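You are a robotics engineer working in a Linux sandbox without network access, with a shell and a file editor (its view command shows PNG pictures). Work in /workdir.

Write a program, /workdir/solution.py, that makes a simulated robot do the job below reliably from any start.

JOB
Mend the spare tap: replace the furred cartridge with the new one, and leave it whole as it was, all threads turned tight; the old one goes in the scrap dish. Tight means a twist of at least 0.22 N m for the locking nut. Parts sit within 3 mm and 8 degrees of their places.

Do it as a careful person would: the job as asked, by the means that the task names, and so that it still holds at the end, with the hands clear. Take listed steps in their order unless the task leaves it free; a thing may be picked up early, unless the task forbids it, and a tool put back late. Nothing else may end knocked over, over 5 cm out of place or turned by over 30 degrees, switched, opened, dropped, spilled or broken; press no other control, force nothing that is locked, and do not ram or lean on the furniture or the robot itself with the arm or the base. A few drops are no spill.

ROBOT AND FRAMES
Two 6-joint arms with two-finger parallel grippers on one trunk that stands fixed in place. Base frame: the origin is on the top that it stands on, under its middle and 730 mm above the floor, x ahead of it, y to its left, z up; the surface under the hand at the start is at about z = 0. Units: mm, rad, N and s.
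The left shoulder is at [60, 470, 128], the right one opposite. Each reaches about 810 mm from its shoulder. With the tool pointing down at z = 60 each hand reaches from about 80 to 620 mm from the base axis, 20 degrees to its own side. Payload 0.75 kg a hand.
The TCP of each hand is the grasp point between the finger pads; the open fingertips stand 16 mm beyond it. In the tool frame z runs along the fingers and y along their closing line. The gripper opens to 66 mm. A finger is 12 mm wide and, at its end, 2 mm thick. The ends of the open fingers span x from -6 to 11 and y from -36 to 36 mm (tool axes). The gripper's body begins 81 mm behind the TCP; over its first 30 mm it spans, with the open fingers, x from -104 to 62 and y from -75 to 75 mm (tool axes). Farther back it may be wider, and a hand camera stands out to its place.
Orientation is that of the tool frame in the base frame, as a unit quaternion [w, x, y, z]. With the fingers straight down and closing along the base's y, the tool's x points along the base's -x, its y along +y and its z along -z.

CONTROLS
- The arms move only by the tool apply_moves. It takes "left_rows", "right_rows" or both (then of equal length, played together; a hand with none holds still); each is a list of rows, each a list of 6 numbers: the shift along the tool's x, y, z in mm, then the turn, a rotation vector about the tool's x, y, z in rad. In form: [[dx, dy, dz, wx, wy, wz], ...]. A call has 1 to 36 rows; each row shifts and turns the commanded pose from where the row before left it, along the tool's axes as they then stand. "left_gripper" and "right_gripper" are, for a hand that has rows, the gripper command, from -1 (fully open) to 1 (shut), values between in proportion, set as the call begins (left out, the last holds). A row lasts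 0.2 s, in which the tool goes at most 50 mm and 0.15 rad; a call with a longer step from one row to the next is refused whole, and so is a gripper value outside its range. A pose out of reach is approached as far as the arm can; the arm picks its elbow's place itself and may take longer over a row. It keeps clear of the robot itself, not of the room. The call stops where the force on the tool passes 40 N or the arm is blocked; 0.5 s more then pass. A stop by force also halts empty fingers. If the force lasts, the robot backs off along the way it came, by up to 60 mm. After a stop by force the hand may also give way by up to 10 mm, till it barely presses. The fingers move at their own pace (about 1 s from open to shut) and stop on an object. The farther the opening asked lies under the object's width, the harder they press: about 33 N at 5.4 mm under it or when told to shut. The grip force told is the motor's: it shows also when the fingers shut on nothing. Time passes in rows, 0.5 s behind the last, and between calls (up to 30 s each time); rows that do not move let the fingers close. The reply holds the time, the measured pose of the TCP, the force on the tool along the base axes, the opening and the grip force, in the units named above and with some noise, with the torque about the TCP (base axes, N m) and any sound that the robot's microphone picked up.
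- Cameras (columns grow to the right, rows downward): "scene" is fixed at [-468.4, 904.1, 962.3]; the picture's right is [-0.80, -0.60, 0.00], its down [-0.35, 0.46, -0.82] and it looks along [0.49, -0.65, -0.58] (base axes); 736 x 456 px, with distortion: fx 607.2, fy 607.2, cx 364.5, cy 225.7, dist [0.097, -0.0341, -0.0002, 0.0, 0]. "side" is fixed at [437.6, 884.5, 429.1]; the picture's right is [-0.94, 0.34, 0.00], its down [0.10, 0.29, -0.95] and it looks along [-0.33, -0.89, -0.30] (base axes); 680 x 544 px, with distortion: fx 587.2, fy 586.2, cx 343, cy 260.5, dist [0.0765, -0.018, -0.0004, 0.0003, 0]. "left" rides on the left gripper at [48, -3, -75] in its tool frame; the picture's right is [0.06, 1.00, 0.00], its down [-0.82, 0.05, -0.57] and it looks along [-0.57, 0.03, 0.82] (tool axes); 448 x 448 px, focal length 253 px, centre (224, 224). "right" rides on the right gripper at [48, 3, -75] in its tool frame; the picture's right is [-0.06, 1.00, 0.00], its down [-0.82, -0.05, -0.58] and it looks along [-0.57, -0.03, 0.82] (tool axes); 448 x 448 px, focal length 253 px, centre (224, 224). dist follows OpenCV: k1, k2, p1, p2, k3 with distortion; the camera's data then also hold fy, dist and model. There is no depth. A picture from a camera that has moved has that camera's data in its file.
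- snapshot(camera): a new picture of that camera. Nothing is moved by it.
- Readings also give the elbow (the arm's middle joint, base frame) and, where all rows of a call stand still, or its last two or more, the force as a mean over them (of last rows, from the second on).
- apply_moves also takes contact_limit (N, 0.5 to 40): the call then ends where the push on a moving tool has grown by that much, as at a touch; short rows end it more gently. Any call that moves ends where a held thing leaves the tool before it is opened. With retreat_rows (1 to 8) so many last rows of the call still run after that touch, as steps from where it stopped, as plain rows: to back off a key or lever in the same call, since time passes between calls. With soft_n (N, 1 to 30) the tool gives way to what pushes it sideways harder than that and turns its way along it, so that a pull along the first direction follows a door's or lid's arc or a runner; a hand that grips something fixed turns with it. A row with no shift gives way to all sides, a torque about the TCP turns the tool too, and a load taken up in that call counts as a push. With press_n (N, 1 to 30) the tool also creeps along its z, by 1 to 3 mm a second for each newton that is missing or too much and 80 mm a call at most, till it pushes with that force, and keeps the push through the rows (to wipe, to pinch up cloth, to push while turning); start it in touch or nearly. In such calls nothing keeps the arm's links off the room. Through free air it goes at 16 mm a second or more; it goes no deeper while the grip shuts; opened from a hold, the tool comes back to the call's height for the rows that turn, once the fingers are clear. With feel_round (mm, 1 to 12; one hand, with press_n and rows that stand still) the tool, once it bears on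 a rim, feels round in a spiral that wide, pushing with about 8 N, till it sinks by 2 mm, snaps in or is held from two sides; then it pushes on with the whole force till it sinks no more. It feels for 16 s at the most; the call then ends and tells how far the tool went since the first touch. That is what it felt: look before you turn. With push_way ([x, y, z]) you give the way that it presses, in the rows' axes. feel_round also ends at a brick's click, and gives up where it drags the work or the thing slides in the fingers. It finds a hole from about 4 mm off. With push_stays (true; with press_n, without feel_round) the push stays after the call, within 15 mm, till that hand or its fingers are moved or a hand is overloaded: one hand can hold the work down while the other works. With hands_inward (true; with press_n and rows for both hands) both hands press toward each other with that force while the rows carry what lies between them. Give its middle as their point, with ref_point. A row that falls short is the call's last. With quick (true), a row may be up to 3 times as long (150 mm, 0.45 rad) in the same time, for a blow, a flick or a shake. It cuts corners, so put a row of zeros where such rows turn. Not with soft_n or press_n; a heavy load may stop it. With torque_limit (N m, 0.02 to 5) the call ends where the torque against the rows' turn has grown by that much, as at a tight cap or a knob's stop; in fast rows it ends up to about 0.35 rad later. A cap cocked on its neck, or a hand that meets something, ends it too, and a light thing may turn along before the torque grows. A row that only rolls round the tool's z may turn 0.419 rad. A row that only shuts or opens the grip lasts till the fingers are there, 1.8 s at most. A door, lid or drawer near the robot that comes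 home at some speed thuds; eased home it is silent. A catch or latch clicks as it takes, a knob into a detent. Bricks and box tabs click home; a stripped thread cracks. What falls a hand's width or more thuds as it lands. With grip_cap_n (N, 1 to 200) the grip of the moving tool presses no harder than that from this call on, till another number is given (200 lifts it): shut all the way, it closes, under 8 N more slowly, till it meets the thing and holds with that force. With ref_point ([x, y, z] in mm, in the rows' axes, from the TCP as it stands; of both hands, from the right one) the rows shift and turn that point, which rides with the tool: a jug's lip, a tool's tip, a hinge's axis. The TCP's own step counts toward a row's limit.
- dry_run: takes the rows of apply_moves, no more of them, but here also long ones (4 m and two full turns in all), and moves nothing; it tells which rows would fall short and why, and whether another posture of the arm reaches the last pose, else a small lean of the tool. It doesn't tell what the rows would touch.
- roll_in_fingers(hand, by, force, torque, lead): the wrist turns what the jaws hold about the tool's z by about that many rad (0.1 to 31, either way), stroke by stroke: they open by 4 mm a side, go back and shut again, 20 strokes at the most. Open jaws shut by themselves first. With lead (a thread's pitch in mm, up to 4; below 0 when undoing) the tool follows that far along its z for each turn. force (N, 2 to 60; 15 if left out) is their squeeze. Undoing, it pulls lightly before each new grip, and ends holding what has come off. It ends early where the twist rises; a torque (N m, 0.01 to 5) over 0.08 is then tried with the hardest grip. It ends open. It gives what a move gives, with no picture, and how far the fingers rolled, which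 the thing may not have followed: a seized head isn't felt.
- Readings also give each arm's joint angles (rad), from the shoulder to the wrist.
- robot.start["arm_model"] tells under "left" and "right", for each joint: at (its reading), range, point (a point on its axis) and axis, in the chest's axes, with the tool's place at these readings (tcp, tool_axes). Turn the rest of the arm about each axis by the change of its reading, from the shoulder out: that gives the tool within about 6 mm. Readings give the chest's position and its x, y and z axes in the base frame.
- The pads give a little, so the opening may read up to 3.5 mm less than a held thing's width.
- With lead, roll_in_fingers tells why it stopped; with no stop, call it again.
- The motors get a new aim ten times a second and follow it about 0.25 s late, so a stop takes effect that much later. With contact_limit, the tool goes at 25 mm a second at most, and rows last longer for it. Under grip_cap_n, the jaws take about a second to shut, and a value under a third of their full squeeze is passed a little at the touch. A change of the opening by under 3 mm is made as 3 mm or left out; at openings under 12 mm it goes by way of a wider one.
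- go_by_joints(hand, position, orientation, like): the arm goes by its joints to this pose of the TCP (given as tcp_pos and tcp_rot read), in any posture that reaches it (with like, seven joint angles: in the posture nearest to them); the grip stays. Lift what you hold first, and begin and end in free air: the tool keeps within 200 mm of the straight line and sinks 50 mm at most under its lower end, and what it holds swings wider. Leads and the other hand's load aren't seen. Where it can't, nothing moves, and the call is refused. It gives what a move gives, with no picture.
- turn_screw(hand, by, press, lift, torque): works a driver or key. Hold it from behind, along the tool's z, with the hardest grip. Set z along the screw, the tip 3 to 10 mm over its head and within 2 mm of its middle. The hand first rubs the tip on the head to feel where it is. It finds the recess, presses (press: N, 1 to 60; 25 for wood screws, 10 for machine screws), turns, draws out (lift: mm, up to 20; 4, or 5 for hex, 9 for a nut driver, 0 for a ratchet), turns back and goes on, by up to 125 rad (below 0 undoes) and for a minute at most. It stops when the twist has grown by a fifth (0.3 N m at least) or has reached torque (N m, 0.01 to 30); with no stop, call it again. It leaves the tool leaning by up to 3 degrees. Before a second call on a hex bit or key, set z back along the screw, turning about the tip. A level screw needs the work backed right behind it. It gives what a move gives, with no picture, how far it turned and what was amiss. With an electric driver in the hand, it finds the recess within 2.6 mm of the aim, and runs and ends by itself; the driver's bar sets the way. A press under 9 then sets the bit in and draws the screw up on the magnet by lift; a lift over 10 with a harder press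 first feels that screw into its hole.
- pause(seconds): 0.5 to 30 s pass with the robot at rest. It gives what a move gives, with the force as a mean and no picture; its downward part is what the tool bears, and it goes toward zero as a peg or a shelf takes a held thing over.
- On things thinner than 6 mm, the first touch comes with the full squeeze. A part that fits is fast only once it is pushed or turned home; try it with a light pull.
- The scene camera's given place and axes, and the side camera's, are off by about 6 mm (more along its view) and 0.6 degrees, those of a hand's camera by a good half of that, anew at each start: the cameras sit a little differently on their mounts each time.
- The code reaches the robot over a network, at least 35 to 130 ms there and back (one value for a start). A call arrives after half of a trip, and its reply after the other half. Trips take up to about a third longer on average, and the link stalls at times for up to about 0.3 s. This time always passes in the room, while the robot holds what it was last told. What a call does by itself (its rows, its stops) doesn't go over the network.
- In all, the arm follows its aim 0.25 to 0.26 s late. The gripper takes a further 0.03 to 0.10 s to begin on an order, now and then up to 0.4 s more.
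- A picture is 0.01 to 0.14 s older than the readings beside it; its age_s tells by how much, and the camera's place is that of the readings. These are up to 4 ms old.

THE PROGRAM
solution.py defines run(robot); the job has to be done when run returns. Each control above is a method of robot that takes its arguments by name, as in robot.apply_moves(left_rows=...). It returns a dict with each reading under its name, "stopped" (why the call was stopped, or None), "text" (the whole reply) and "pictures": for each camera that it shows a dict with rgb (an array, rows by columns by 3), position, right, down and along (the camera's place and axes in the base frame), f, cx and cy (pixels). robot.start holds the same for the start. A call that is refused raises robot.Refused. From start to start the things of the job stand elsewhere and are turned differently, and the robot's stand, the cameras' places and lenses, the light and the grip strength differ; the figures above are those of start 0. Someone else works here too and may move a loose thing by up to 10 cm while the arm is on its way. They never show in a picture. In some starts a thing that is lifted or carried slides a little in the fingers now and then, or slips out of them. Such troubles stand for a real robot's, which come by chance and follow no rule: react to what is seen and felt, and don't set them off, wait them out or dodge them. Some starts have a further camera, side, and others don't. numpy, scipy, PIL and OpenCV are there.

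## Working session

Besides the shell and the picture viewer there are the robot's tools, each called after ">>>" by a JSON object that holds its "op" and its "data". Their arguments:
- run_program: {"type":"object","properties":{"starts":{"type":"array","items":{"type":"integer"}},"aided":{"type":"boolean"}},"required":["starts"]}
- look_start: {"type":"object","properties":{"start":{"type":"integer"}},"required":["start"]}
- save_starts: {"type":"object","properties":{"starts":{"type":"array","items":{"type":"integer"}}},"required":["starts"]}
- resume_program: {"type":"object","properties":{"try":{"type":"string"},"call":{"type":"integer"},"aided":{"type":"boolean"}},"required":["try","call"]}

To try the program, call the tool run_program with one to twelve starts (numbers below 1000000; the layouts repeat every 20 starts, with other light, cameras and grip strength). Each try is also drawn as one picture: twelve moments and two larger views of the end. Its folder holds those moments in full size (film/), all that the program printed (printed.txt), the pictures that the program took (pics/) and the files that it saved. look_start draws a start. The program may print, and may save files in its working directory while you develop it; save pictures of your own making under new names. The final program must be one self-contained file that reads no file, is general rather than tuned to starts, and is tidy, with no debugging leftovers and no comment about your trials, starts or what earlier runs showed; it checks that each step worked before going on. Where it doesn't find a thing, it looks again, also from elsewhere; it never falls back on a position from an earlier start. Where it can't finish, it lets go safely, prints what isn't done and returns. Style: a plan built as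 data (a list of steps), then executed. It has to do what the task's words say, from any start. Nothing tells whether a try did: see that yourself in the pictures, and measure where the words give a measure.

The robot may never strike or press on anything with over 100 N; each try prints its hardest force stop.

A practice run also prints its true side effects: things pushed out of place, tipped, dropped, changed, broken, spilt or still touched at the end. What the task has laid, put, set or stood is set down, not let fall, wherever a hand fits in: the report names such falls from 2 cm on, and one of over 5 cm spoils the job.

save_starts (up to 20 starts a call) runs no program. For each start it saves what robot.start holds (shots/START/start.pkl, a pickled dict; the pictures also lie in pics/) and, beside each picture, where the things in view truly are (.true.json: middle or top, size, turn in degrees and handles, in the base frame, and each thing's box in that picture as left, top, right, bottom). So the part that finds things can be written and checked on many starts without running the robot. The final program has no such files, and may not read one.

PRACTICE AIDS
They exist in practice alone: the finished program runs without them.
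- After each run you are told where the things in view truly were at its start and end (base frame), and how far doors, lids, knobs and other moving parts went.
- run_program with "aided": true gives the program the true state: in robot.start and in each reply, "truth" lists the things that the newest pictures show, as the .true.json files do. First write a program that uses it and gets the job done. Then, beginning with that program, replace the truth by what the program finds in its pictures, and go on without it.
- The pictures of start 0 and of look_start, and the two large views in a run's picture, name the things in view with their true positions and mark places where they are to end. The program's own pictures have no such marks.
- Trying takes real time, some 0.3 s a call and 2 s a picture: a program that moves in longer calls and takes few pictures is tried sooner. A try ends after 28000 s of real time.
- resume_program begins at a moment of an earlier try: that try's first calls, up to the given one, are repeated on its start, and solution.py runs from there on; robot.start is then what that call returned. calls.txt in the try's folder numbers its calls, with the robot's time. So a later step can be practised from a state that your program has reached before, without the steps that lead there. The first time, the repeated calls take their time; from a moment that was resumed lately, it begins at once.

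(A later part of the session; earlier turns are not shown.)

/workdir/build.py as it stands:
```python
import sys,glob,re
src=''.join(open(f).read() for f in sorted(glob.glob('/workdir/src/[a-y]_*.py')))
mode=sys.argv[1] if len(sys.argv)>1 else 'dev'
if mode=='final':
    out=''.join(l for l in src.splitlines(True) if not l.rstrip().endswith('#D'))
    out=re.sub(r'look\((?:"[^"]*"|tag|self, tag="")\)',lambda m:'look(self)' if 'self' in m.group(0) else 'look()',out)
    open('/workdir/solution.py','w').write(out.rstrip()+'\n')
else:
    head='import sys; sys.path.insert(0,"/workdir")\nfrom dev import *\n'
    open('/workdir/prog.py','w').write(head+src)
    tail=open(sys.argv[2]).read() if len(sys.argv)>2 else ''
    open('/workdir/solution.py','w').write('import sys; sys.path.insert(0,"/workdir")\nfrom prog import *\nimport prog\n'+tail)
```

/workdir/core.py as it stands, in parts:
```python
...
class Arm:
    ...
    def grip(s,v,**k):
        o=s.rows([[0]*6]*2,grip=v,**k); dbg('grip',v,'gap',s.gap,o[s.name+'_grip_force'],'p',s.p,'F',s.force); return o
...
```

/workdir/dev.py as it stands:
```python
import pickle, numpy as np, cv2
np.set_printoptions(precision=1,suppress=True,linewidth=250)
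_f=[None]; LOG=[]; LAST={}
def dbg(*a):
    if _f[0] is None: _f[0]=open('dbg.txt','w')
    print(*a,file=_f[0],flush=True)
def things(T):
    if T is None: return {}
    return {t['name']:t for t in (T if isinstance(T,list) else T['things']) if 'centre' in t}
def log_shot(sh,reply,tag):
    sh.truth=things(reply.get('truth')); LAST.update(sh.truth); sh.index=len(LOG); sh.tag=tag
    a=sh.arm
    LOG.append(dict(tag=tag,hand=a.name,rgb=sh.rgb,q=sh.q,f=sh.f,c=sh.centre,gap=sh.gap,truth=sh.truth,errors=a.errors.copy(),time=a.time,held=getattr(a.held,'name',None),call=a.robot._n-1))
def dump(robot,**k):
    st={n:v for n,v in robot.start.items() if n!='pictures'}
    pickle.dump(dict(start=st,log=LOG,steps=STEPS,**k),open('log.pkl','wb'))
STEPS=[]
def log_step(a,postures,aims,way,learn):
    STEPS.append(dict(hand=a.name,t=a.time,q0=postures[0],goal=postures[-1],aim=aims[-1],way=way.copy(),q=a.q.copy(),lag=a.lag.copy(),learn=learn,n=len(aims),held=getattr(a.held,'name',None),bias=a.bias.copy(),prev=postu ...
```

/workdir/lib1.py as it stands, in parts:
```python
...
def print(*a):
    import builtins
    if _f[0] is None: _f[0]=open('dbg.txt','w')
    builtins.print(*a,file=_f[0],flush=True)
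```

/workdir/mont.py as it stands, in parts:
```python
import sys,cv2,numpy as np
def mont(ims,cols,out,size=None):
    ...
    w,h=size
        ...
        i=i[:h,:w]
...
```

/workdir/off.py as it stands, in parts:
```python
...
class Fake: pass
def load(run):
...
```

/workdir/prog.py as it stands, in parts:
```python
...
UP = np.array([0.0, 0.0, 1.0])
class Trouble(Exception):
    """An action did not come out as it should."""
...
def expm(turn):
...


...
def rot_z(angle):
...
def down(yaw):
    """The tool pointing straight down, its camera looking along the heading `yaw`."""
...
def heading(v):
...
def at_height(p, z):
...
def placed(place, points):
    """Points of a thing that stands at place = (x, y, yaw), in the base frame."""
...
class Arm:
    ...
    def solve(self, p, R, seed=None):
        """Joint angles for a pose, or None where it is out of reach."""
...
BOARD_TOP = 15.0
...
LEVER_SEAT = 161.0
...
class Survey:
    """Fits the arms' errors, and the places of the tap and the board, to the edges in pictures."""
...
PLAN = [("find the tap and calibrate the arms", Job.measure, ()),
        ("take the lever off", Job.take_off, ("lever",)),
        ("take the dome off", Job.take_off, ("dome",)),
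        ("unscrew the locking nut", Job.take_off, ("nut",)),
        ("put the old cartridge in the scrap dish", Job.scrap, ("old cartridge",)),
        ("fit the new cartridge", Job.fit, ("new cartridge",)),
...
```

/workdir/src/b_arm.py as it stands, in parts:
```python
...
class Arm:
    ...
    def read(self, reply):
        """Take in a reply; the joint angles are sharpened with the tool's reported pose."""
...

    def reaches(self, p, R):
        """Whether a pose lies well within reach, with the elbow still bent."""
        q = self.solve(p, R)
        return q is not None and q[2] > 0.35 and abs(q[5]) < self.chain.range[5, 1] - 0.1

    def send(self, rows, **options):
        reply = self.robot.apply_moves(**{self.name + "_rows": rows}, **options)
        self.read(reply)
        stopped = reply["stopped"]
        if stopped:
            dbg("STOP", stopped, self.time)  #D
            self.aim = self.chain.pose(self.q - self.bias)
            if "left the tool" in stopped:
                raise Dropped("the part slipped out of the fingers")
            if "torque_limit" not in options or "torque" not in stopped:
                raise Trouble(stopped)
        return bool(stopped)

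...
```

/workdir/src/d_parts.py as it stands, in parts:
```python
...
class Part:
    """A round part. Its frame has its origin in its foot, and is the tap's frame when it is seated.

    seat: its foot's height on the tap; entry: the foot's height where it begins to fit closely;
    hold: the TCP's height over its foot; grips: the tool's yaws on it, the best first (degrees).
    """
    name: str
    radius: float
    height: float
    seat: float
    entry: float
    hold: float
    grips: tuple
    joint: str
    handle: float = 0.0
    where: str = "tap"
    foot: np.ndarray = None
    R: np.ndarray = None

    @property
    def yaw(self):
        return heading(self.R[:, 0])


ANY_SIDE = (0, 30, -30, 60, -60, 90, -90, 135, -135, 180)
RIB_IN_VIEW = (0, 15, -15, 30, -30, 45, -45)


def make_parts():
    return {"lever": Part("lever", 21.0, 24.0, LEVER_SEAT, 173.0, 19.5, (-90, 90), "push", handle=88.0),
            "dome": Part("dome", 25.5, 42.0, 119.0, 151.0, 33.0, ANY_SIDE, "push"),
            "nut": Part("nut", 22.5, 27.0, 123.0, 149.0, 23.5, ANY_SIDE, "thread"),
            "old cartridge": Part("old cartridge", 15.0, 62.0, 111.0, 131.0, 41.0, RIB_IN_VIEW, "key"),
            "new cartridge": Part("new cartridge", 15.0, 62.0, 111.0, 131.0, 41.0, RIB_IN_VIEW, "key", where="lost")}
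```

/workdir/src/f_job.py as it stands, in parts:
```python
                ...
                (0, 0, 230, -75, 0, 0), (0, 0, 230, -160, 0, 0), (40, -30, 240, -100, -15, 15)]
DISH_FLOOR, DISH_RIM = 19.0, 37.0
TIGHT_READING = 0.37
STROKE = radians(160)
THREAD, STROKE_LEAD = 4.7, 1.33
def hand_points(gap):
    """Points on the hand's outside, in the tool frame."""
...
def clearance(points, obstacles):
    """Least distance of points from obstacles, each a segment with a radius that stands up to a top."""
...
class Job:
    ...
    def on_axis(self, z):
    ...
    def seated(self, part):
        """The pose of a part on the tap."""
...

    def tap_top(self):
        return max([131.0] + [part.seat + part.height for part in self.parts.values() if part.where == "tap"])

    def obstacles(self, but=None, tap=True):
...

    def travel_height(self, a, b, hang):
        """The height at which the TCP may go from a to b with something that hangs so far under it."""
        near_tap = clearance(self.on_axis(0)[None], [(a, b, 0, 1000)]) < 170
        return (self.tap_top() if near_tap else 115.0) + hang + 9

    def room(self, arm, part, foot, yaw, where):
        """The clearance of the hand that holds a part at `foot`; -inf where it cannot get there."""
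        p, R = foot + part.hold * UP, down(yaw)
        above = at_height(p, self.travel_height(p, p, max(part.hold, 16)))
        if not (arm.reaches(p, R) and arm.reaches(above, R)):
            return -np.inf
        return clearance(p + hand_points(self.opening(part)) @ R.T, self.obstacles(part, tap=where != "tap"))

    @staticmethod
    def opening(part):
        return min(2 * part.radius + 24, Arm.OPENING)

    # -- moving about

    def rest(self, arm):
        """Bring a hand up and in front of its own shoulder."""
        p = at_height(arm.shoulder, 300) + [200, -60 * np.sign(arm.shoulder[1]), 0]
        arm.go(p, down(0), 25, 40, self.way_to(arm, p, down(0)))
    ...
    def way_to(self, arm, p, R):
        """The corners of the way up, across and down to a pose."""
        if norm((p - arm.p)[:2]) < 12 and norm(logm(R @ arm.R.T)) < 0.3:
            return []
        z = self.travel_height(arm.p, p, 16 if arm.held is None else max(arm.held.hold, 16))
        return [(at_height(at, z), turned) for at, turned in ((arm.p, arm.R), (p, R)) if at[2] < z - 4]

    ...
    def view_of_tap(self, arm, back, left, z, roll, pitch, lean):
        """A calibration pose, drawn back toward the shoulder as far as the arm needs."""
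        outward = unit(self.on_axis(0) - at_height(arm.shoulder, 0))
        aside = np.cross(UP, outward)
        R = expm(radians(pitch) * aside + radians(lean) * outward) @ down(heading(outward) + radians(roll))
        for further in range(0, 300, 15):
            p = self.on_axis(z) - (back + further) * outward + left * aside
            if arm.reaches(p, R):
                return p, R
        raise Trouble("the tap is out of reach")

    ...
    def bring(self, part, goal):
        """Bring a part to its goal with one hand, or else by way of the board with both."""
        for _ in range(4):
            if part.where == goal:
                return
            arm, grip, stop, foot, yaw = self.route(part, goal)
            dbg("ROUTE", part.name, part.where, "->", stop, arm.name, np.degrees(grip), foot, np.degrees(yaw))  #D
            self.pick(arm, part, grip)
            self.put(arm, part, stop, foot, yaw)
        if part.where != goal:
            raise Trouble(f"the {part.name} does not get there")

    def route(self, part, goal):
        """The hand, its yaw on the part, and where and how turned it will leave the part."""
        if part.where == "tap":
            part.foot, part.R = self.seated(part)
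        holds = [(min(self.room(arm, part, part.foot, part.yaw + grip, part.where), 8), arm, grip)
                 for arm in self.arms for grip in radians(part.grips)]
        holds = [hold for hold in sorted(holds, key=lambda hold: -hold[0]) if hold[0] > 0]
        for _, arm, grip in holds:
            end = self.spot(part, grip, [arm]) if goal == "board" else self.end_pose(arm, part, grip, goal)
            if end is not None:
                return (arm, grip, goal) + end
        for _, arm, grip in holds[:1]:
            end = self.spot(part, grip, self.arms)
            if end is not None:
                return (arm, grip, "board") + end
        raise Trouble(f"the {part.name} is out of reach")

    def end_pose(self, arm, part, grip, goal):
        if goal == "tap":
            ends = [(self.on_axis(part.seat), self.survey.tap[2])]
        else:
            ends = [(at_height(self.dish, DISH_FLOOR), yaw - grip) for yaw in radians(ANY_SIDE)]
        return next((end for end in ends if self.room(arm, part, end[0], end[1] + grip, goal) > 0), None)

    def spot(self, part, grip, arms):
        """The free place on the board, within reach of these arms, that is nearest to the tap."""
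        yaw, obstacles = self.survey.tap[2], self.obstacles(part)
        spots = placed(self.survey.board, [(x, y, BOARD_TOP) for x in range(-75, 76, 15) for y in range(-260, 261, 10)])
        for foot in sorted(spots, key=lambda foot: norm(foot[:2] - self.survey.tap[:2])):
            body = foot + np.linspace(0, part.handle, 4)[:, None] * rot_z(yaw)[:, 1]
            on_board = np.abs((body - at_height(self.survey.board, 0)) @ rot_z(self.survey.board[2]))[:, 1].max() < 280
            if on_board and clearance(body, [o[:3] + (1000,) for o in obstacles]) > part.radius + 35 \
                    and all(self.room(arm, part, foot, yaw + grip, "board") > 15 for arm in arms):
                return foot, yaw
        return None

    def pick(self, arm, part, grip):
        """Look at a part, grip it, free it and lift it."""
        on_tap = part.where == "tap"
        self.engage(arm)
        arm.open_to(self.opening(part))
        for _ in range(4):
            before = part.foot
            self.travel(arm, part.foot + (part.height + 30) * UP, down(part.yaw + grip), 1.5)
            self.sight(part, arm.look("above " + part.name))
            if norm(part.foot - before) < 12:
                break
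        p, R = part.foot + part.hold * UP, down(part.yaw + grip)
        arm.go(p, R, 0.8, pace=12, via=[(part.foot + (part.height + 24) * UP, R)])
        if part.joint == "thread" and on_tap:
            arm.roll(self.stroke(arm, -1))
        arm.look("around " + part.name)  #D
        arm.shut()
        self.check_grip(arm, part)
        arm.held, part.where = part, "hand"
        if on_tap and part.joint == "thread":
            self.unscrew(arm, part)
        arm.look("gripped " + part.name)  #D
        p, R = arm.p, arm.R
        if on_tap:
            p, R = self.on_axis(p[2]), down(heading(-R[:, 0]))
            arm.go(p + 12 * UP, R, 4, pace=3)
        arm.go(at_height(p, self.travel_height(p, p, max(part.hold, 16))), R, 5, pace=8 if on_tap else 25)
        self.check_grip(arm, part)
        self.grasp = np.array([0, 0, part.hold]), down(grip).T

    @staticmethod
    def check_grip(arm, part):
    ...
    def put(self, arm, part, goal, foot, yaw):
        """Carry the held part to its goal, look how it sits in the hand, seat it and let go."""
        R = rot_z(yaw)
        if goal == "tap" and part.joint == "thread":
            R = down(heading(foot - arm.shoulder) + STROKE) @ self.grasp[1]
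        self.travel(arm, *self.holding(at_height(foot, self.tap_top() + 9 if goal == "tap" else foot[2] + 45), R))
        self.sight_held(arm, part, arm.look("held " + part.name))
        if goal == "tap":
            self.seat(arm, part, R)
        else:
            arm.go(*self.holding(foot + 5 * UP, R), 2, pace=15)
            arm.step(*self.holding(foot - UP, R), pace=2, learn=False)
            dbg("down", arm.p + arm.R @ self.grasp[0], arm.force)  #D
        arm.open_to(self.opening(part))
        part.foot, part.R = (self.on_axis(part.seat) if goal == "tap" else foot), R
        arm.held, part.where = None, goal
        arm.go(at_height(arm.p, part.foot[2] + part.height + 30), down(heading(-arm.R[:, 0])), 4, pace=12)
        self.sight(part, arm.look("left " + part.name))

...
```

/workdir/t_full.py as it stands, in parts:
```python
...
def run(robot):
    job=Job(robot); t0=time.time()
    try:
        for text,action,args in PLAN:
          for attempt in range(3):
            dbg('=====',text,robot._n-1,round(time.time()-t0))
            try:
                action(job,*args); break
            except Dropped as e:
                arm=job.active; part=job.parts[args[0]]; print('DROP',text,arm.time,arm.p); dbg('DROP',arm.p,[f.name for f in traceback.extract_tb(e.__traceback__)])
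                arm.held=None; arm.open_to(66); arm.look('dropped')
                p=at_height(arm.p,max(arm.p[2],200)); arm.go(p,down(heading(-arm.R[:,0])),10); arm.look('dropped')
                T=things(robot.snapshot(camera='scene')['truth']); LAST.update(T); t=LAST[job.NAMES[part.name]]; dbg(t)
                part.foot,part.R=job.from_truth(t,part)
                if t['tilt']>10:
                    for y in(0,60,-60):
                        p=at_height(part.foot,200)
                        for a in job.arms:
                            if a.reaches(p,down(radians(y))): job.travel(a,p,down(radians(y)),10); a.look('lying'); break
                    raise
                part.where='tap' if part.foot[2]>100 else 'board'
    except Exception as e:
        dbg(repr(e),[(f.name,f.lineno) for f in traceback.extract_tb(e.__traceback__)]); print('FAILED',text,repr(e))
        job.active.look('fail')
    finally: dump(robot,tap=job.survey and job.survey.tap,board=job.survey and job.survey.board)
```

>>> {"op": "run_program", "data": {"starts": [1,7,10,23], "aided": true}}

```text
start 1: the program ran to its end; ended at 217 s after 110 calls; force stops 0; side effects: none; picture: runs/019_start1/film.png
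truly, at the start (base frame, mm): new cartridge middle [318.0, -114.0, 46.0], turned 57.0 degrees; dome cover middle [245.0, 45.0, 140.0], turned -90.0 degrees; tap lever middle [245.0, 79.0, 173.0], turned -90.0 degrees; scrap dish top [189.0, -161.0, 19.0], turned -99.0 degrees; tap body middle [245.0, 71.0, 73.0], turned -90.0 degrees; scrap dish middle [189.0, -161.0, 26.0], turned -99.0 degrees; tap board middle [295.0, 55.0, 8.0], turned -90.0 degrees; spare tap leaflet middle [550.0, 276.0, 133.0], turned -85.0 degrees
truly, at the end (base frame, mm): new cartridge middle [318.0, -114.0, 46.0], turned 57.0 degrees; locking nut middle [252.0, 263.0, 29.0], turned 17.0 degrees; dome cover middle [339.0, 204.0, 36.0], turned -90.0 degrees; tap lever middle [370.0, 79.0, 27.0], turned -90.0 degrees; furred cartridge middle [244.0, 45.0, 142.0], turned -90.0 degrees; scrap dish top [189.0, -161.0, 19.0], turned -99.0 degrees; tap body middle [245.0, 71.0, 73.0], turned -90.0 degrees; tap board middle [295.0, 55.0, 8.0], turned -90.0 degrees; spare tap leaflet middle [550.0, 276.0, 133.0], turned -85.0 degrees; scrap dish middle [189.0, -161.0, 26.0], turned -99.0 degrees
FAILED put the old cartridge in the scrap dish Trouble('the old cartridge is out of reach')

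start 7: the program ran to its end; ended at 220 s after 109 calls; force stops 0; side effects: none; picture: runs/019_start7/film.png
truly, at the start (base frame, mm): new cartridge middle [139.0, -74.0, 46.0], turned 160.0 degrees; dome cover middle [195.0, 45.0, 140.0], turned -90.0 degrees; tap lever middle [195.0, 79.0, 173.0], turned -90.0 degrees; scrap dish top [195.0, -175.0, 19.0], turned -90.0 degrees; tap body middle [195.0, 71.0, 73.0], turned -90.0 degrees; scrap dish middle [195.0, -175.0, 26.0], turned -90.0 degrees; tap board middle [245.0, 55.0, 8.0], turned -90.0 degrees; spare tap leaflet middle [524.0, 317.0, 133.0], turned -88.0 degrees
truly, at the end (base frame, mm): new cartridge middle [139.0, -74.0, 46.0], turned 160.0 degrees; locking nut middle [201.0, 264.0, 29.0], turned 16.0 degrees; dome cover middle [291.0, 204.0, 36.0], turned -90.0 degrees; tap lever middle [321.0, 78.0, 27.0], turned -90.0 degrees; furred cartridge middle [194.0, 45.0, 142.0], turned -90.0 degrees; scrap dish top [195.0, -175.0, 19.0], turned -90.0 degrees; tap body middle [195.0, 71.0, 73.0], turned -90.0 degrees; tap board middle [245.0, 55.0, 8.0], turned -90.0 degrees; spare tap leaflet middle [524.0, 317.0, 133.0], turned -88.0 degrees; scrap dish middle [195.0, -175.0, 26.0], turned -90.0 degrees
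FAILED put the old cartridge in the scrap dish Trouble('the old cartridge is out of reach')

start 10: the program ran to its end; ended at 529 s after 267 calls; force stops 0; side effects: none; picture: runs/019_start10/film.png
truly, at the start (base frame, mm): new cartridge middle [290.0, -79.0, 46.0], turned 173.0 degrees; dome cover middle [195.0, -55.0, 140.0], turned -90.0 degrees; tap lever middle [195.0, -21.0, 173.0], turned -90.0 degrees; scrap dish top [160.0, -279.0, 19.0], turned -64.0 degrees; scrap dish middle [160.0, -279.0, 26.0], turned -64.0 degrees
truly, at the end (base frame, mm): new cartridge middle [194.0, -55.0, 142.0], turned -90.0 degrees; dome cover middle [195.0, -55.0, 140.0], turned -90.0 degrees; tap lever middle [195.0, -22.0, 173.0], turned -90.0 degrees; furred cartridge middle [159.0, -280.0, 50.0], turned -91.0 degrees; scrap dish top [160.0, -279.0, 19.0], turned -64.0 degrees; scrap dish middle [160.0, -279.0, 26.0], turned -64.0 degrees; spare tap leaflet middle [512.0, 141.0, 133.0], turned -86.0 degrees

start 23: the program ran to its end; ended at 216 s after 111 calls; force stops 0; side effects: none; picture: runs/019_start23/film.png
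truly, at the start (base frame, mm): new cartridge middle [311.0, -83.0, 46.0], turned 63.0 degrees; dome cover middle [245.0, 45.0, 140.0], turned -90.0 degrees; tap lever middle [245.0, 79.0, 173.0], turned -90.0 degrees; scrap dish top [202.0, -163.0, 19.0], turned 88.0 degrees; tap body middle [245.0, 71.0, 73.0], turned -90.0 degrees; scrap dish middle [202.0, -163.0, 26.0], turned 88.0 degrees; tap board middle [295.0, 55.0, 8.0], turned -90.0 degrees; spare tap leaflet middle [533.0, 327.0, 133.0], turned -90.0 degrees
truly, at the end (base frame, mm): new cartridge middle [311.0, -83.0, 46.0], turned 63.0 degrees; locking nut middle [250.0, 264.0, 29.0], turned 14.0 degrees; dome cover middle [340.0, 204.0, 36.0], turned -90.0 degrees; tap lever middle [371.0, 76.0, 27.0], turned -90.0 degrees; furred cartridge middle [244.0, 45.0, 142.0], turned -90.0 degrees; scrap dish top [202.0, -163.0, 19.0], turned 88.0 degrees; tap body middle [245.0, 71.0, 73.0], turned -90.0 degrees; tap board middle [295.0, 55.0, 8.0], turned -90.0 degrees; spare tap leaflet middle [533.0, 327.0, 133.0], turned -90.0 degrees; scrap dish middle [202.0, -163.0, 26.0], turned 88.0 degrees
FAILED put the old cartridge in the scrap dish Trouble('the old cartridge is out of reach')
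```

```bash
cd /workdir && cat > /tmp/r.py <<'EOF'
from off import *
arms,shots,D=load('019_start7')
a=arms['right']; a.errors=np.zeros(15)
print(a.chain.range, a.chain.points, a.chain.tcp)
for z in (40,56,100,152,190,225,260):
    out=[]
    for thr in (0.35,0.2,0.1):
        best=0
        for r in range(400,700,2):
            p=np.array([60,-470,0])+r*np.array([np.cos(1.3),np.sin(1.3),0])+z*UP
            q=a.solve(p,down(0))
            if q is not None and q[2]>thr: best=r
        out.append(best)
    print(z,out)
for x in(145,195,245):
    for z in(152,200,223):
        q=a.solve(np.array([x,45,z]),down(0)); print(x,z,None if q is None else np.round(q,2).tolist())
EOF
PYTHONPATH=. python3 /tmp/r.py
```

```text
Traceback (most recent call last):
  File "/tmp/r.py", line 1, in <module>
    from off import *
  File "/workdir/off.py", line 2, in <module>
    import dev; dev._f[0]=open('/tmp/dbg.txt','w')
    ^^^^^^^^^^
  File "/workdir/dev.py", line 1, in <module>
    import pickle, numpy as np, cv2
ModuleNotFoundError: No module named 'cv2'
```

```bash
cd /workdir && cp /tmp/r.py r1.py && python3 r1.py
```

```text
[[-3.1  3.1]
 [-1.8  1.2]
 [ 0.   3.1]
 [-3.1  3.1]
 [-1.8  2.2]
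 [-3.1  3.1]] [[  60.  -470.    80. ]
 [  60.  -470.   128. ]
 [ 116.9 -372.7  412.3]
 [ 210.6 -212.6  487.1]
 [ 257.4 -132.5  524.5]
 [ 256.9 -133.5  419.8]] [ 256.5 -134.4  324.8]
40 [592, 594, 594]
56 [590, 592, 592]
100 [578, 580, 580]
152 [560, 562, 562]
190 [544, 546, 546]
225 [526, 528, 528]
260 [504, 506, 506]
145 152 [1.41, 0.62, 0.91, 0.0, 1.62, 1.41]
145 200 [1.41, 0.66, 0.68, 0.0, 1.81, 1.41]
145 223 [1.41, 0.72, 0.49, 0.0, 1.94, 1.41]
195 152 [1.31, 0.67, 0.81, 0.0, 1.66, 1.31]
195 200 [1.31, 0.74, 0.52, 0.0, 1.88, 1.31]
195 223 None
245 152 [1.23, 0.77, 0.64, 0.0, 1.74, 1.23]
245 200 None
245 223 None
```

```bash
cd /workdir && python3 -c "
import pickle
D=pickle.load(open('runs/019_start10/log.pkl','rb'))['log']
print([(i,e['tag']) for i,e in enumerate(D) if i>15])"; python3 show.py runs/019_start10 '[16,18,19,20,21,23,24,25,26,28,29,30,31,33,34,35,36,38,39,40]' 4 '(40,408,20,330)' 1
```

```text
[(16, 'above lever'), (17, 'around lever'), (18, 'gripped lever'), (19, 'held lever'), (20, 'left lever'), (21, 'above dome'), (22, 'around dome'), (23, 'gripped dome'), (24, 'held dome'), (25, 'left dome'), (26, 'above nut'), (27, 'around nut'), (28, 'gripped nut'), (29, 'held nut'), (30, 'left nut'), (31, 'above old cartridge'), (32, 'around old cartridge'), (33, 'gripped old cartridge'), (34, 'held old cartridge'), (35, 'left old cartridge'), (36, 'above new cartridge'), (37, 'around new cartridge'), (38, 'gripped new cartridge'), (39, 'held new cartridge'), (40, 'entry new cartridge'), (41, 'left new cartridge'), (42, 'above nut'), (43, 'around nut'), (44, 'gripped nut'), (45, 'held nut'), (46, 'entry nut'), (47, 'left nut'), (48, 'above dome'), (49, 'around dome'), (50, 'gripped dome'), (51, 'held dome'), (52, 'entry dome'), (53, 'left dome'), (54, 'above lever'),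 (55, 'around lever'), (56, 'gripped lever'), (57, 'held lever'), (58, 'entry lever'), (59, 'left lever')]
```

View /workdir/v/a.png

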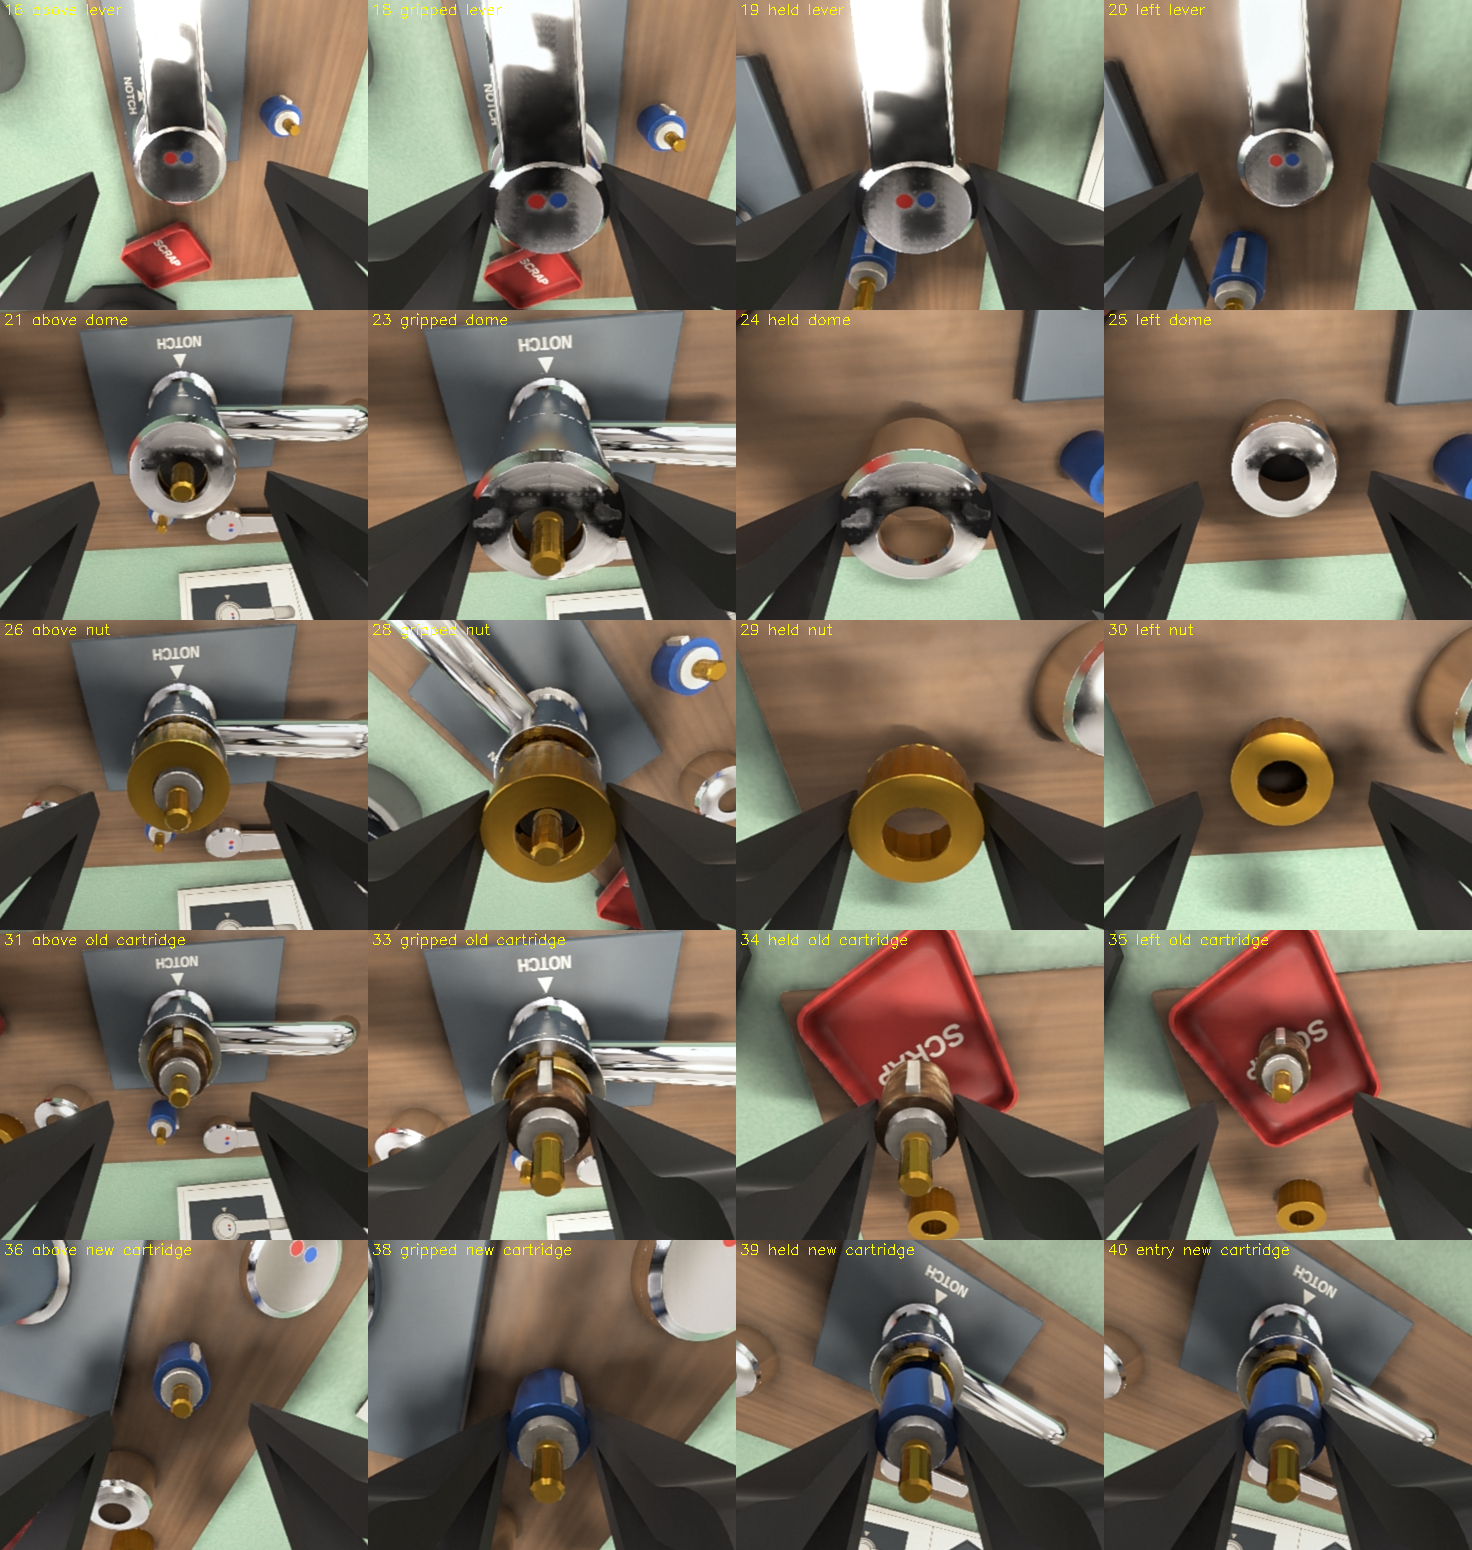

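```bash
cd /workdir && python3 - <<'EOF'
s=open('src/d_parts.py').read()
s=s.replace("grips: the tool's yaws on it, the best first (degrees).","grips: the tool's orientations on it, the best first.")
s=s.replace("    grips: tuple\n","    grips: list\n")
a=s.index('ANY_SIDE =')
s=s[:a]+'''ANY_SIDE = (0, 30, -30, 60, -60, 90, -90, 135, -135, 180)


def grips(yaws, lean=0):
    return [down(radians(yaw)) @ expm([0, -radians(lean), 0]) for yaw in yaws]


def make_parts():
    rib_in_view = grips((0, 15, -15, 30, -30)) + grips((30, -30, 15, -15, 0, 45, -45), lean=15) + grips((45, -45))
    return {"lever": Part("lever", 21.0, 24.0, LEVER_SEAT, 173.0, 19.5, grips((-90, 90)), "push", handle=88.0),
            "dome": Part("dome", 25.5, 42.0, 119.0, 151.0, 33.0, grips(ANY_SIDE), "push"),
            "nut": Part("nut", 22.5, 27.0, 123.0, 149.0, 23.5, grips(ANY_SIDE), "thread"),
            "old cartridge": Part("old cartridge", 15.0, 62.0, 111.0, 131.0, 41.0, rib_in_view, "key"),
            "new cartridge": Part("new cartridge", 15.0, 62.0, 111.0, 131.0, 39.5, rib_in_view, "key", where="lost")}


'''
open('src/d_parts.py','w').write(s)
s=open('src/b_arm.py').read()
s=s.replace("q[2] > 0.35","q[2] > 0.55")
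open('src/b_arm.py','w').write(s)
s=open('src/f_job.py').read()
def rep(a,b):
    global s
    assert a in s,a
    s=s.replace(a,b)
rep('''    def tap_top(self):
        return max([131.0] + [part.seat + part.height for part in self.parts.values() if part.where == "tap"])
''','''    def tap_top(self, but=None):
        parts = [part for part in self.parts.values() if part.where == "tap" and part is not but]
        return max([NECK_TOP] + [part.seat + part.height for part in parts])
''')
rep("DISH_FLOOR, DISH_RIM = 19.0, 37.0\n","DISH_FLOOR, DISH_RIM = 19.0, 37.0\nNECK_TOP = 131.0\n")
rep('''    def travel_height(self, a, b, hang):''','''    def travel_height(self, a, b, hang, but=None):''')
rep("(self.tap_top() if near_tap else 115.0) + hang + 9","(self.tap_top(but) if near_tap else 115.0) + hang + 9")
rep('''    def room(self, arm, part, foot, yaw, where):
        """The clearance of the hand that holds a part at `foot`; -inf where it cannot get there."""
        p, R = foot + part.hold * UP, down(yaw)
        above = at_height(p, self.travel_height(p, p, max(part.hold, 16)))
''','''    def room(self, arm, part, foot, R, where):
        """The clearance of the tool, turned as R, that holds a part at `foot`; -inf if out of reach."""
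        p = foot + part.hold * UP
        above = at_height(p, max(self.travel_height(p, p, part.hold, part), foot[2] + part.height + 30))
''')
rep('''dbg("ROUTE", part.name, part.where, "->", stop, arm.name, np.degrees(grip), foot''','''dbg("ROUTE", part.name, part.where, "->", stop, arm.name, np.degrees([heading(-grip[:, 0]), np.arccos(-grip[2, 2])]), foot''')
rep('''"""The hand, its yaw on the part, and''','''"""The hand, its grip on the part, and''')
rep('''self.room(arm, part, part.foot, part.yaw + grip, part.where), 8), arm, grip)
                 for arm in self.arms for grip in radians(part.grips)]''','''self.room(arm, part, part.foot, part.R @ grip, part.where), 8), arm, grip)
                 for arm in self.arms for grip in part.grips]''')
rep("ends = [(at_height(self.dish, DISH_FLOOR), yaw - grip) for yaw in radians(ANY_SIDE)]","ends = [(at_height(self.dish, DISH_FLOOR), part.yaw + turn) for turn in radians(ANY_SIDE)]")
rep("end[0], end[1] + grip, goal)","end[0], rot_z(end[1]) @ grip, goal)")
rep("""self.room(arm, part, foot, yaw + grip, "board")""","""self.room(arm, part, foot, rot_z(yaw) @ grip, "board")""")
rep("(part.height + 30) * UP, down(part.yaw + grip), 1.5)","(part.height + 30) * UP, part.R @ grip, 1.5)")
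rep("part.hold * UP, down(part.yaw + grip)","part.hold * UP, part.R @ grip")
rep('''        p, R = arm.p, arm.R
        if on_tap:
            p, R = self.on_axis(p[2]), down(heading(-R[:, 0]))
''','''        self.grasp = np.array([0, 0, -part.hold]) @ grip, grip.T
        p, R = arm.p, self.upright(arm)
        if on_tap:
            p = self.on_axis(p[2])
''')
rep('''        self.grasp = np.array([0, 0, part.hold]), down(grip).T

''','''
    def upright(self, arm):
        """The tool's orientation, near its present one, in which the gripped part stands upright."""
        turn = self.grasp[1]
        return rot_z(heading((arm.R @ turn)[:, 0])) @ turn.T

''')
rep("part.height + 30), down(heading(-arm.R[:, 0])), 4, pace=12)","part.height + 30), self.upright(arm), 4, pace=12)")
rep("max(part.hold, 16))), R, 5","part.hold)), R, 5")
rep("16 if arm.held is None else max(arm.held.hold, 16)","18 if arm.held is None else arm.held.hold")
open('src/f_job.py','w').write(s)
EOF
python3 build.py dev t_full.py; python3 -c "import solution"; cat > r2.py <<'EOF'
from off import *
import json
arms,shots,D=load('019_start7')
r=Fake(); r.start=D['start']
for st in range(20):
    T={}
    for f in glob.glob(f'shots/{st}/**/*.true.json',recursive=True): T.update(things(json.load(open(f))))
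    j=Job(r); tap=np.r_[T['dome cover']['centre'][:2],0.]; j.survey=Survey(tap,tap+[50,10,0]); j.arms.sort(key=lambda a:norm(a.shoulder[:2]-tap[:2]))
    j.dish=np.array(T['scrap dish']['centre'],float); n=j.parts['new cartridge']; n.foot=at_height(T['new cartridge']['centre'],15); n.R=rot_z(radians(T['new cartridge']['yaw']+90)); n.where='board'
    out=[]
    for text,act,args in PLAN[1:-1]:
        p=j.parts[args[0]]; goal={Job.take_off:'board',Job.scrap:'dish',Job.fit:'tap'}[act]
        try: arm,g,stop,foot,yaw=j.route(p,goal)
        except Trouble as e: out.append('FAIL'); break
        out.append(f"{arm.name[0]}{np.degrees(heading(-g[:,0])):.0f}/{np.degrees(np.arccos(-g[2,2])):.0f}"+('RELAY' if stop!=goal else '')+(str((foot-tap).round()[:2].astype(int).tolist()) if goal=='board' else ''))
        p.where,p.foot,p.R=goal,foot,rot_z(yaw)
    print(st,tap[:2],' '.join(out))
EOF
python3 r2.py
```

```text
0 [145.  45.] l-90/0[125, 0] l-0/0[95, 160] l-0/0[5, 220] r-0/0 r30/0 l-0/0 l-0/0 l-90/0
1 [245.  45.] l-90/0[125, 0] l-0/0[95, 160] l-0/0[5, 220] r30/15 r30/15 l-0/0 l-0/0 l-90/0
2 [145.  45.] l-90/0[125, 0] l-0/0[95, 160] l-0/0[5, 220] r-0/0 r30/0 l-0/0 l-0/0 l-90/0
3 [245.  45.] l-90/0[125, 0] l-0/0[95, 160] l-0/0[5, 220] r30/15 r30/15 l-0/0 l-0/0 l-90/0
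4 [145.  45.] l-90/0[125, 0] l-0/0[95, 160] l-0/0[5, 220] r-0/0 r-45/0 l-0/0 l-0/0 l-90/0
5 [195.  45.] l-90/0[125, 0] l-0/0[95, 160] l-0/0[5, 220] r30/15 l30/15 l-0/0 l-0/0 l-90/0
6 [145.  45.] l-90/0[125, 0] l-0/0[95, 160] l-0/0[5, 220] r-0/0 l-0/15 l-0/0 l-0/0 l-90/0
7 [195.  45.] l-90/0[125, 0] l-0/0[95, 160] l-0/0[5, 220] r30/15 l-30/15 l-0/0 l-0/0 l-90/0
8 [145.  45.] l-90/0[125, 0] l-0/0[95, 160] l-0/0[5, 220] r-0/0 l15/15 l-0/0 l-0/0 l-90/0
9 [195.  45.] l-90/0[125, 0] l-0/0[95, 160] l-0/0[5, 220] r30/15 r30/15 l-0/0 l-0/0 l-90/0
10 [195. -55.] r-90/0[125, -180] FAIL
11 [145.  45.] l-90/0[125, 0] l-0/0[95, 160] l-0/0[5, 220] r-0/0 l-0/0 l-0/0 l-0/0 l-90/0
12 [195.  45.] l-90/0[125, 0] l-0/0[95, 160] l-0/0[5, 220] r30/15 l30/15 l-0/0 l-0/0 l-90/0
13 [145.  45.] l-90/0[125, 0] l-0/0[95, 160] l-0/0[5, 220] r-0/0 l-45/15 l-0/0 l-0/0 l-90/0
14 [145.  45.] l-90/0[125, 0] l-0/0[95, 160] l-0/0[5, 220] r-0/0 r15/15 l-0/0 l-0/0 l-90/0
15 [245.  45.] l-90/0[125, 0] l-0/0[95, 160] l-0/0[5, 220] r30/15 r30/15 l-0/0 l-0/0 l-90/0
16 [145.  45.] l-90/0[125, 0] l-0/0[95, 160] l-0/0[5, 220] r-0/0 r-45/0 l-0/0 l-0/0 l-90/0
17 [145.  45.] l-90/0[125, 0] l-0/0[95, 160] l-0/0[5, 220] r-0/0 r-45/0 l-0/0 l-0/0 l-90/0
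18 [145.  45.] l-90/0[125, 0] l-0/0[95, 160] l-0/0[5, 220] r-0/0 r45/0 l-0/0 l-0/0 l-90/0
19 [195. -55.] r-90/0[125, 0] r-0/0[110, -100] r-0/0[125, -200] r-0/0 r30/15 r-0/0 r-0/0 r-90/0
```

```bash
cd /workdir && python3 - <<'EOF'
s=open('src/b_arm.py').read()
a=s.index('    def reaches(self'); b=s.index('    def send(self')
s=s[:a]+'''    def ease(self, p, R):
        """How easily a pose is reached: 1 with the elbow well bent, 0 or less at the arm's limit."""
        q = self.solve(p, R)
        if q is None or abs(q[5]) > self.chain.range[5, 1] - 0.1:
            return -1.0
        return min((q[2] - 0.4) / 0.35, 1.0)

'''+s[b:]
open('src/b_arm.py','w').write(s)
s=open('src/f_job.py').read()
def rep(a,b):
    global s
    assert a in s,a
    s=s.replace(a,b)
def between(a,b,new):
    global s
    i=s.index(a); j=s.index(b,i); s=s[:i]+new+s[j:]
between('    def room(self','    @staticmethod\n    def opening','''    def ease(self, arm, part, foot, R, where):
        """How easily the tool, turned as R, holds a part at `foot`: 1 with room to spare, 0 or less not at all."""
        p = foot + part.hold * UP
        above = at_height(p, max(self.travel_height(p, p, part.hold, part), foot[2] + part.height + 30))
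        room = clearance(p + hand_points(self.opening(part)) @ R.T, self.obstacles(part, tap=where != "tap"))
        return min(room / 12, arm.ease(p, R), arm.ease(above, R))

''')
rep("            if arm.reaches(p, R):\n","            if arm.ease(p, R) > 0:\n")
between('    def route(self','    def pick(self','''    def route(self, part, goal):
        """The hand, its grip on the part, and where and how turned it will leave the part."""
        if part.where == "tap":
            part.foot, part.R = self.seated(part)
        holds = [(self.ease(arm, part, part.foot, part.R @ grip, part.where) - 0.015 * rank, arm, grip)
                 for arm in self.arms for rank, grip in enumerate(part.grips)]
        holds = sorted((hold for hold in holds if hold[0] > 0), key=lambda hold: -hold[0])
        for stop, arms in ((goal, None), ("board", self.arms)):
            best = (0, None)
            for ease, arm, grip in holds:
                if ease > best[0] + 0.1:
                    end_ease, foot, yaw = self.end_pose(arms or [arm], part, grip, stop)
                    if min(ease, end_ease) > best[0]:
                        best = min(ease, end_ease), (arm, grip, stop, foot, yaw)
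            if best[1] is not None:
                return best[1]
        raise Trouble(f"the {part.name} is out of reach")

    def end_pose(self, arms, part, grip, goal):
        """The easiest of the poses in which these arms can leave a part at its goal, and how easy it is."""
        yaw, obstacles = self.survey.tap[2], [obstacle[:3] + (1000,) for obstacle in self.obstacles(part)]
        if goal == "tap":
            ends = [(self.on_axis(part.seat), yaw)]
        elif goal == "dish":
            ends = [(at_height(self.dish, DISH_FLOOR), part.yaw + turn) for turn in radians(ANY_SIDE)]
        else:
            spots = [(x, y, BOARD_TOP) for x in range(-75, 76, 15) for y in range(-260, 261, 10) if y + part.handle < 280]
            spots = sorted(placed(self.survey.board, spots), key=lambda foot: norm(foot[:2] - self.survey.tap[:2]))
            ends = [(foot, yaw) for foot in spots]
        best = (0, None, None)
        for foot, yaw in ends:
            body = foot + np.linspace(0, part.handle, 4)[:, None] * rot_z(yaw)[:, 1]
            ease = min((clearance(body, obstacles) - part.radius) / 35, 1) if goal == "board" else 1
            for arm in arms:
                if ease > best[0]:
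                    ease = min(ease, self.ease(arm, part, foot, rot_z(yaw) @ grip, goal))
            if ease > best[0]:
                best = ease, foot, yaw
            if ease > 0.9:
                break
        return best

''')
open('src/f_job.py','w').write(s)
s=open('t_full.py').read()
s=s.replace("a.reaches(p,down(radians(y)))","a.ease(p,down(radians(y)))>0")
open('t_full.py','w').write(s)
EOF
python3 build.py dev t_full.py; time python3 r2.py
```

```text
0 [145.  45.] l-90/0[125, 0] l-0/0[65, 160] l-0/0[5, 220] r-0/0 r15/15 l-0/0 l-0/0 l-90/0
1 [245.  45.] l-90/0[125, 20] l-0/0[65, 160] l-0/0[5, 220] r30/15 r30/15 l-0/0 l-0/0 l-90/0
2 [145.  45.] l-90/0[125, 0] l-0/0[65, 160] l-0/0[5, 220] r-0/0 FAIL
3 [245.  45.] l-90/0[125, 20] l-0/0[65, 160] l-0/0[5, 220] r30/15 r30/15 l-0/0 l-0/0 l-90/0
4 [145.  45.] l-90/0[125, 0] l-0/0[65, 160] l-0/0[5, 220] r-0/0 r-15/0 l-0/0 l-0/0 l-90/0
5 [195.  45.] l-90/0[125, 0] l-0/0[65, 160] l-0/0[5, 220] r30/15 r-30/0 l-0/0 l-0/0 l-90/0
6 [145.  45.] l-90/0[125, 0] l-0/0[65, 160] l-0/0[5, 220] r-0/0 r-0/0 l-0/0 l-0/0 l-90/0
7 [195.  45.] l-90/0[125, 0] l-0/0[65, 160] l-0/0[5, 220] r30/15 l-30/15 l-0/0 l-0/0 l-90/0
8 [145.  45.] l-90/0[125, 0] l-0/0[65, 160] l-0/0[5, 220] r-0/0 r15/0 l-0/0 l-0/0 l-90/0
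9 [195.  45.] l-90/0[125, 0] l-0/0[65, 160] l-0/0[5, 220] r30/15 r30/15 l-0/0 l-0/0 l-90/0
10 [195. -55.] r-90/0[110, -180] r-0/0[80, -250] r-0/0[35, -130] r-0/0 r-45/15 r-90/0 r-0/0 r-90/0
11 [145.  45.] l-90/0[125, 0] l-0/0[65, 160] l-0/0[5, 220] r-0/0 l-0/0 l-0/0 l-0/0 l-90/0
12 [195.  45.] l-90/0[125, 0] l-0/0[65, 160] l-0/0[5, 220] r30/15 l30/15 l-0/0 l-0/0 l-90/0
13 [145.  45.] l-90/0[125, 0] l-0/0[65, 160] l-0/0[5, 220] r-0/0 l-45/15 l-0/0 l-0/0 l-90/0
14 [145.  45.] l-90/0[125, 0] l-0/0[65, 160] l-0/0[5, 220] r-0/0 r15/15 l-0/0 l-0/0 l-90/0
15 [245.  45.] l-90/0[125, 20] l-0/0[65, 160] l-0/0[5, 220] r30/15 r30/15 l-0/0 l-0/0 l-90/0
16 [145.  45.] l-90/0[125, 0] l-0/0[65, 160] l-0/0[5, 220] r-0/0 r-45/0 l-0/0 l-0/0 l-90/0
17 [145.  45.] l-90/0[125, 0] l-0/0[65, 160] l-0/0[5, 220] r-0/0 r-15/0 l-0/0 l-0/0 l-90/0
18 [145.  45.] l-90/0[125, 0] l-0/0[65, 160] l-0/0[5, 220] r-0/0 r15/15 l-0/0 l-0/0 l-90/0
19 [195. -55.] r-90/0[125, 0] r-0/0[125, -80] r-0/0[110, -170] r-0/0 r30/15 r-0/0 r-0/0 r-90/0
real	1m50.919s
user	1m49.730s
sys	0m0.093s
```

```bash
cd /workdir && cat > r3.py <<'EOF'
from off import *
import json
arms,shots,D=load('019_start7')
r=Fake(); r.start=D['start']
for st in range(20):
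    T={}
    for f in glob.glob(f'shots/{st}/**/*.true.json',recursive=True): T.update(things(json.load(open(f))))
    j=Job(r); tap=np.r_[T['dome cover']['centre'][:2],0.]; j.survey=Survey(tap,tap+[50,10,0]); j.arms.sort(key=lambda a:norm(a.shoulder[:2]-tap[:2]))
    j.dish=np.array(T['scrap dish']['centre'],float); n=j.parts['new cartridge']; n.foot=at_height(T['new cartridge']['centre'],15); n.R=rot_z(radians(T['new cartridge']['yaw']+90)); n.where='board'
    for k in ('lever','dome','nut','old cartridge'): j.parts[k].where='gone'
    a=[a for a in j.arms if a.name=='right'][0]
    print(st,tap[:2],n.foot[:2],round(np.degrees(n.yaw)),j.dish[:2],T['scrap dish']['yaw'],[round(12*min(j.ease(a,n,n.foot,n.R@g,'board'),j.ease(a,n,j.on_axis(111),g,'tap'))) for g in n.grips])
    if st==2:
        for g in n.grips:
            P=n.foot+n.hold*UP+hand_points(54)@(n.R@g).T
            print([round(clearance(P,[o])) for o in j.obstacles(n)])
EOF
python3 r3.py
```

```text
0 [145.  45.] [201. -84.] 81 [ 110. -175.] -8.0 [4, 4, 4, 9, 0, 5, -12, 9, -7, 5, -1, -12, 7, 5]
1 [245.  45.] [ 318. -114.] 147 [ 189. -161.] -99.0 [-12, -12, -12, -12, -12, 12, -12, 11, -12, 6, 12, -12, -12, -12]
2 [145.  45.] [121. -97.] -177 [ 145. -175.] -90.0 [-24, 0, -20, 2, -7, -1, -12, -1, -7, -9, -1, -12, 2, -3]
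[-24, 39, 52, 26, 38, 2]
[0, 26, 39, 26, 43, 2]
[-20, 43, 56, 26, 36, 2]
[17, 20, 33, 26, 47, 2]
[-7, 36, 49, 27, 39, 2]
[17, 8, 21, 24, 43, -1]
[18, 36, 49, 29, 39, -1]
[0, 27, 40, 23, 42, -1]
[4, 42, 55, 29, 36, -1]
[-9, 39, 52, 26, 38, -1]
[25, 14, 27, 29, 55, -1]
[21, 26, 39, 33, 37, 0]
[26, 33, 46, 28, 59, 2]
[-3, 20, 33, 33, 37, 2]
3 [245.  45.] [311. -83.] 153 [ 202. -163.] 88.0 [-12, -12, -12, -12, -12, 12, -12, 11, -12, 6, 12, -12, -12, -12]
4 [145.  45.] [124. -80.] 0 [ 145. -175.] -90.0 [2, -4, 3, 2, 0, 2, -12, -16, -7, -12, -1, -12, 2, 4]
5 [195.  45.] [236. -99.] -104 [ 195. -175.] -90.0 [3, 3, -12, 2, 3, 4, -12, 4, -12, -12, 2, -12, 2, 3]
6 [145.  45.] [206. -95.] -91 [ 145. -175.] -90.0 [9, 9, -12, 6, -12, 4, -12, 6, -12, 5, -1, -12, 5, 5]
7 [195.  45.] [139. -74.] -110 [ 195. -175.] -90.0 [-12, -12, 3, 3, 3, -3, -12, -12, 4, -12, -6, -12, 3, -3]
8 [145.  45.] [178. -86.] -146 [ 145. -175.] -90.0 [9, 9, 4, -12, 0, -12, -12, 9, -7, 5, -12, -12, -12, 2]
9 [195.  45.] [ 149. -172.] 130 [ 257. -115.] 177.0 [3, 3, 3, 3, 3, 12, -12, 12, 4, 10, 12, -12, 3, 3]
10 [195. -55.] [290. -79.] -97 [ 160. -279.] -64.0 [4, 4, -12, 4, -12, -7, -12, -5, -12, 0, -14, 12, 4, 4]
11 [145.  45.] [237. -22.] -5 [ 138. -146.] -84.0 [9, 4, 9, 4, 0, -2, -12, -14, -7, -8, -1, -12, 9, 5]
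12 [195.  45.] [147. -86.] -84 [ 195. -175.] -90.0 [3, 3, -12, 3, 3, 12, -12, 2, -12, 10, 12, -12, 3, 3]
13 [145.  45.] [180. -89.] -20 [ 145. -175.] -90.0 [2, 2, 2, 2, 0, 0, -12, -1, -7, -1, -1, -12, 2, 3]
14 [145.  45.] [148. -91.] 85 [ 145. -175.] -90.0 [6, 1, 4, -9, 0, 4, -12, 9, -7, 5, -1, -12, 2, 2]
15 [245.  45.] [315. -87.] 24 [ 245. -175.] -90.0 [-12, -12, -12, -12, -12, 12, -12, 11, -12, 6, 12, -12, -12, -12]
16 [145.  45.] [166. -85.] 131 [ 145. -175.] -90.0 [2, 2, 2, 2, 0, -1, -12, -1, -7, 0, -1, -12, 2, 4]
17 [145.  45.] [124. -80.] 0 [ 145. -175.] -90.0 [2, -4, 3, 2, 0, 2, -12, -16, -7, -12, -1, -12, 2, 4]
18 [145.  45.] [199. -88.] 134 [ 145. -175.] -90.0 [4, 4, 6, 7, 0, 5, -12, 8, -7, 5, -1, -12, 9, 4]
19 [195. -55.] [ 158. -158.] 90 [ 195. -275.] -90.0 [4, 4, 4, 4, 4, 12, 12, 12, 12, 12, 9, 12, 4, 4]
```

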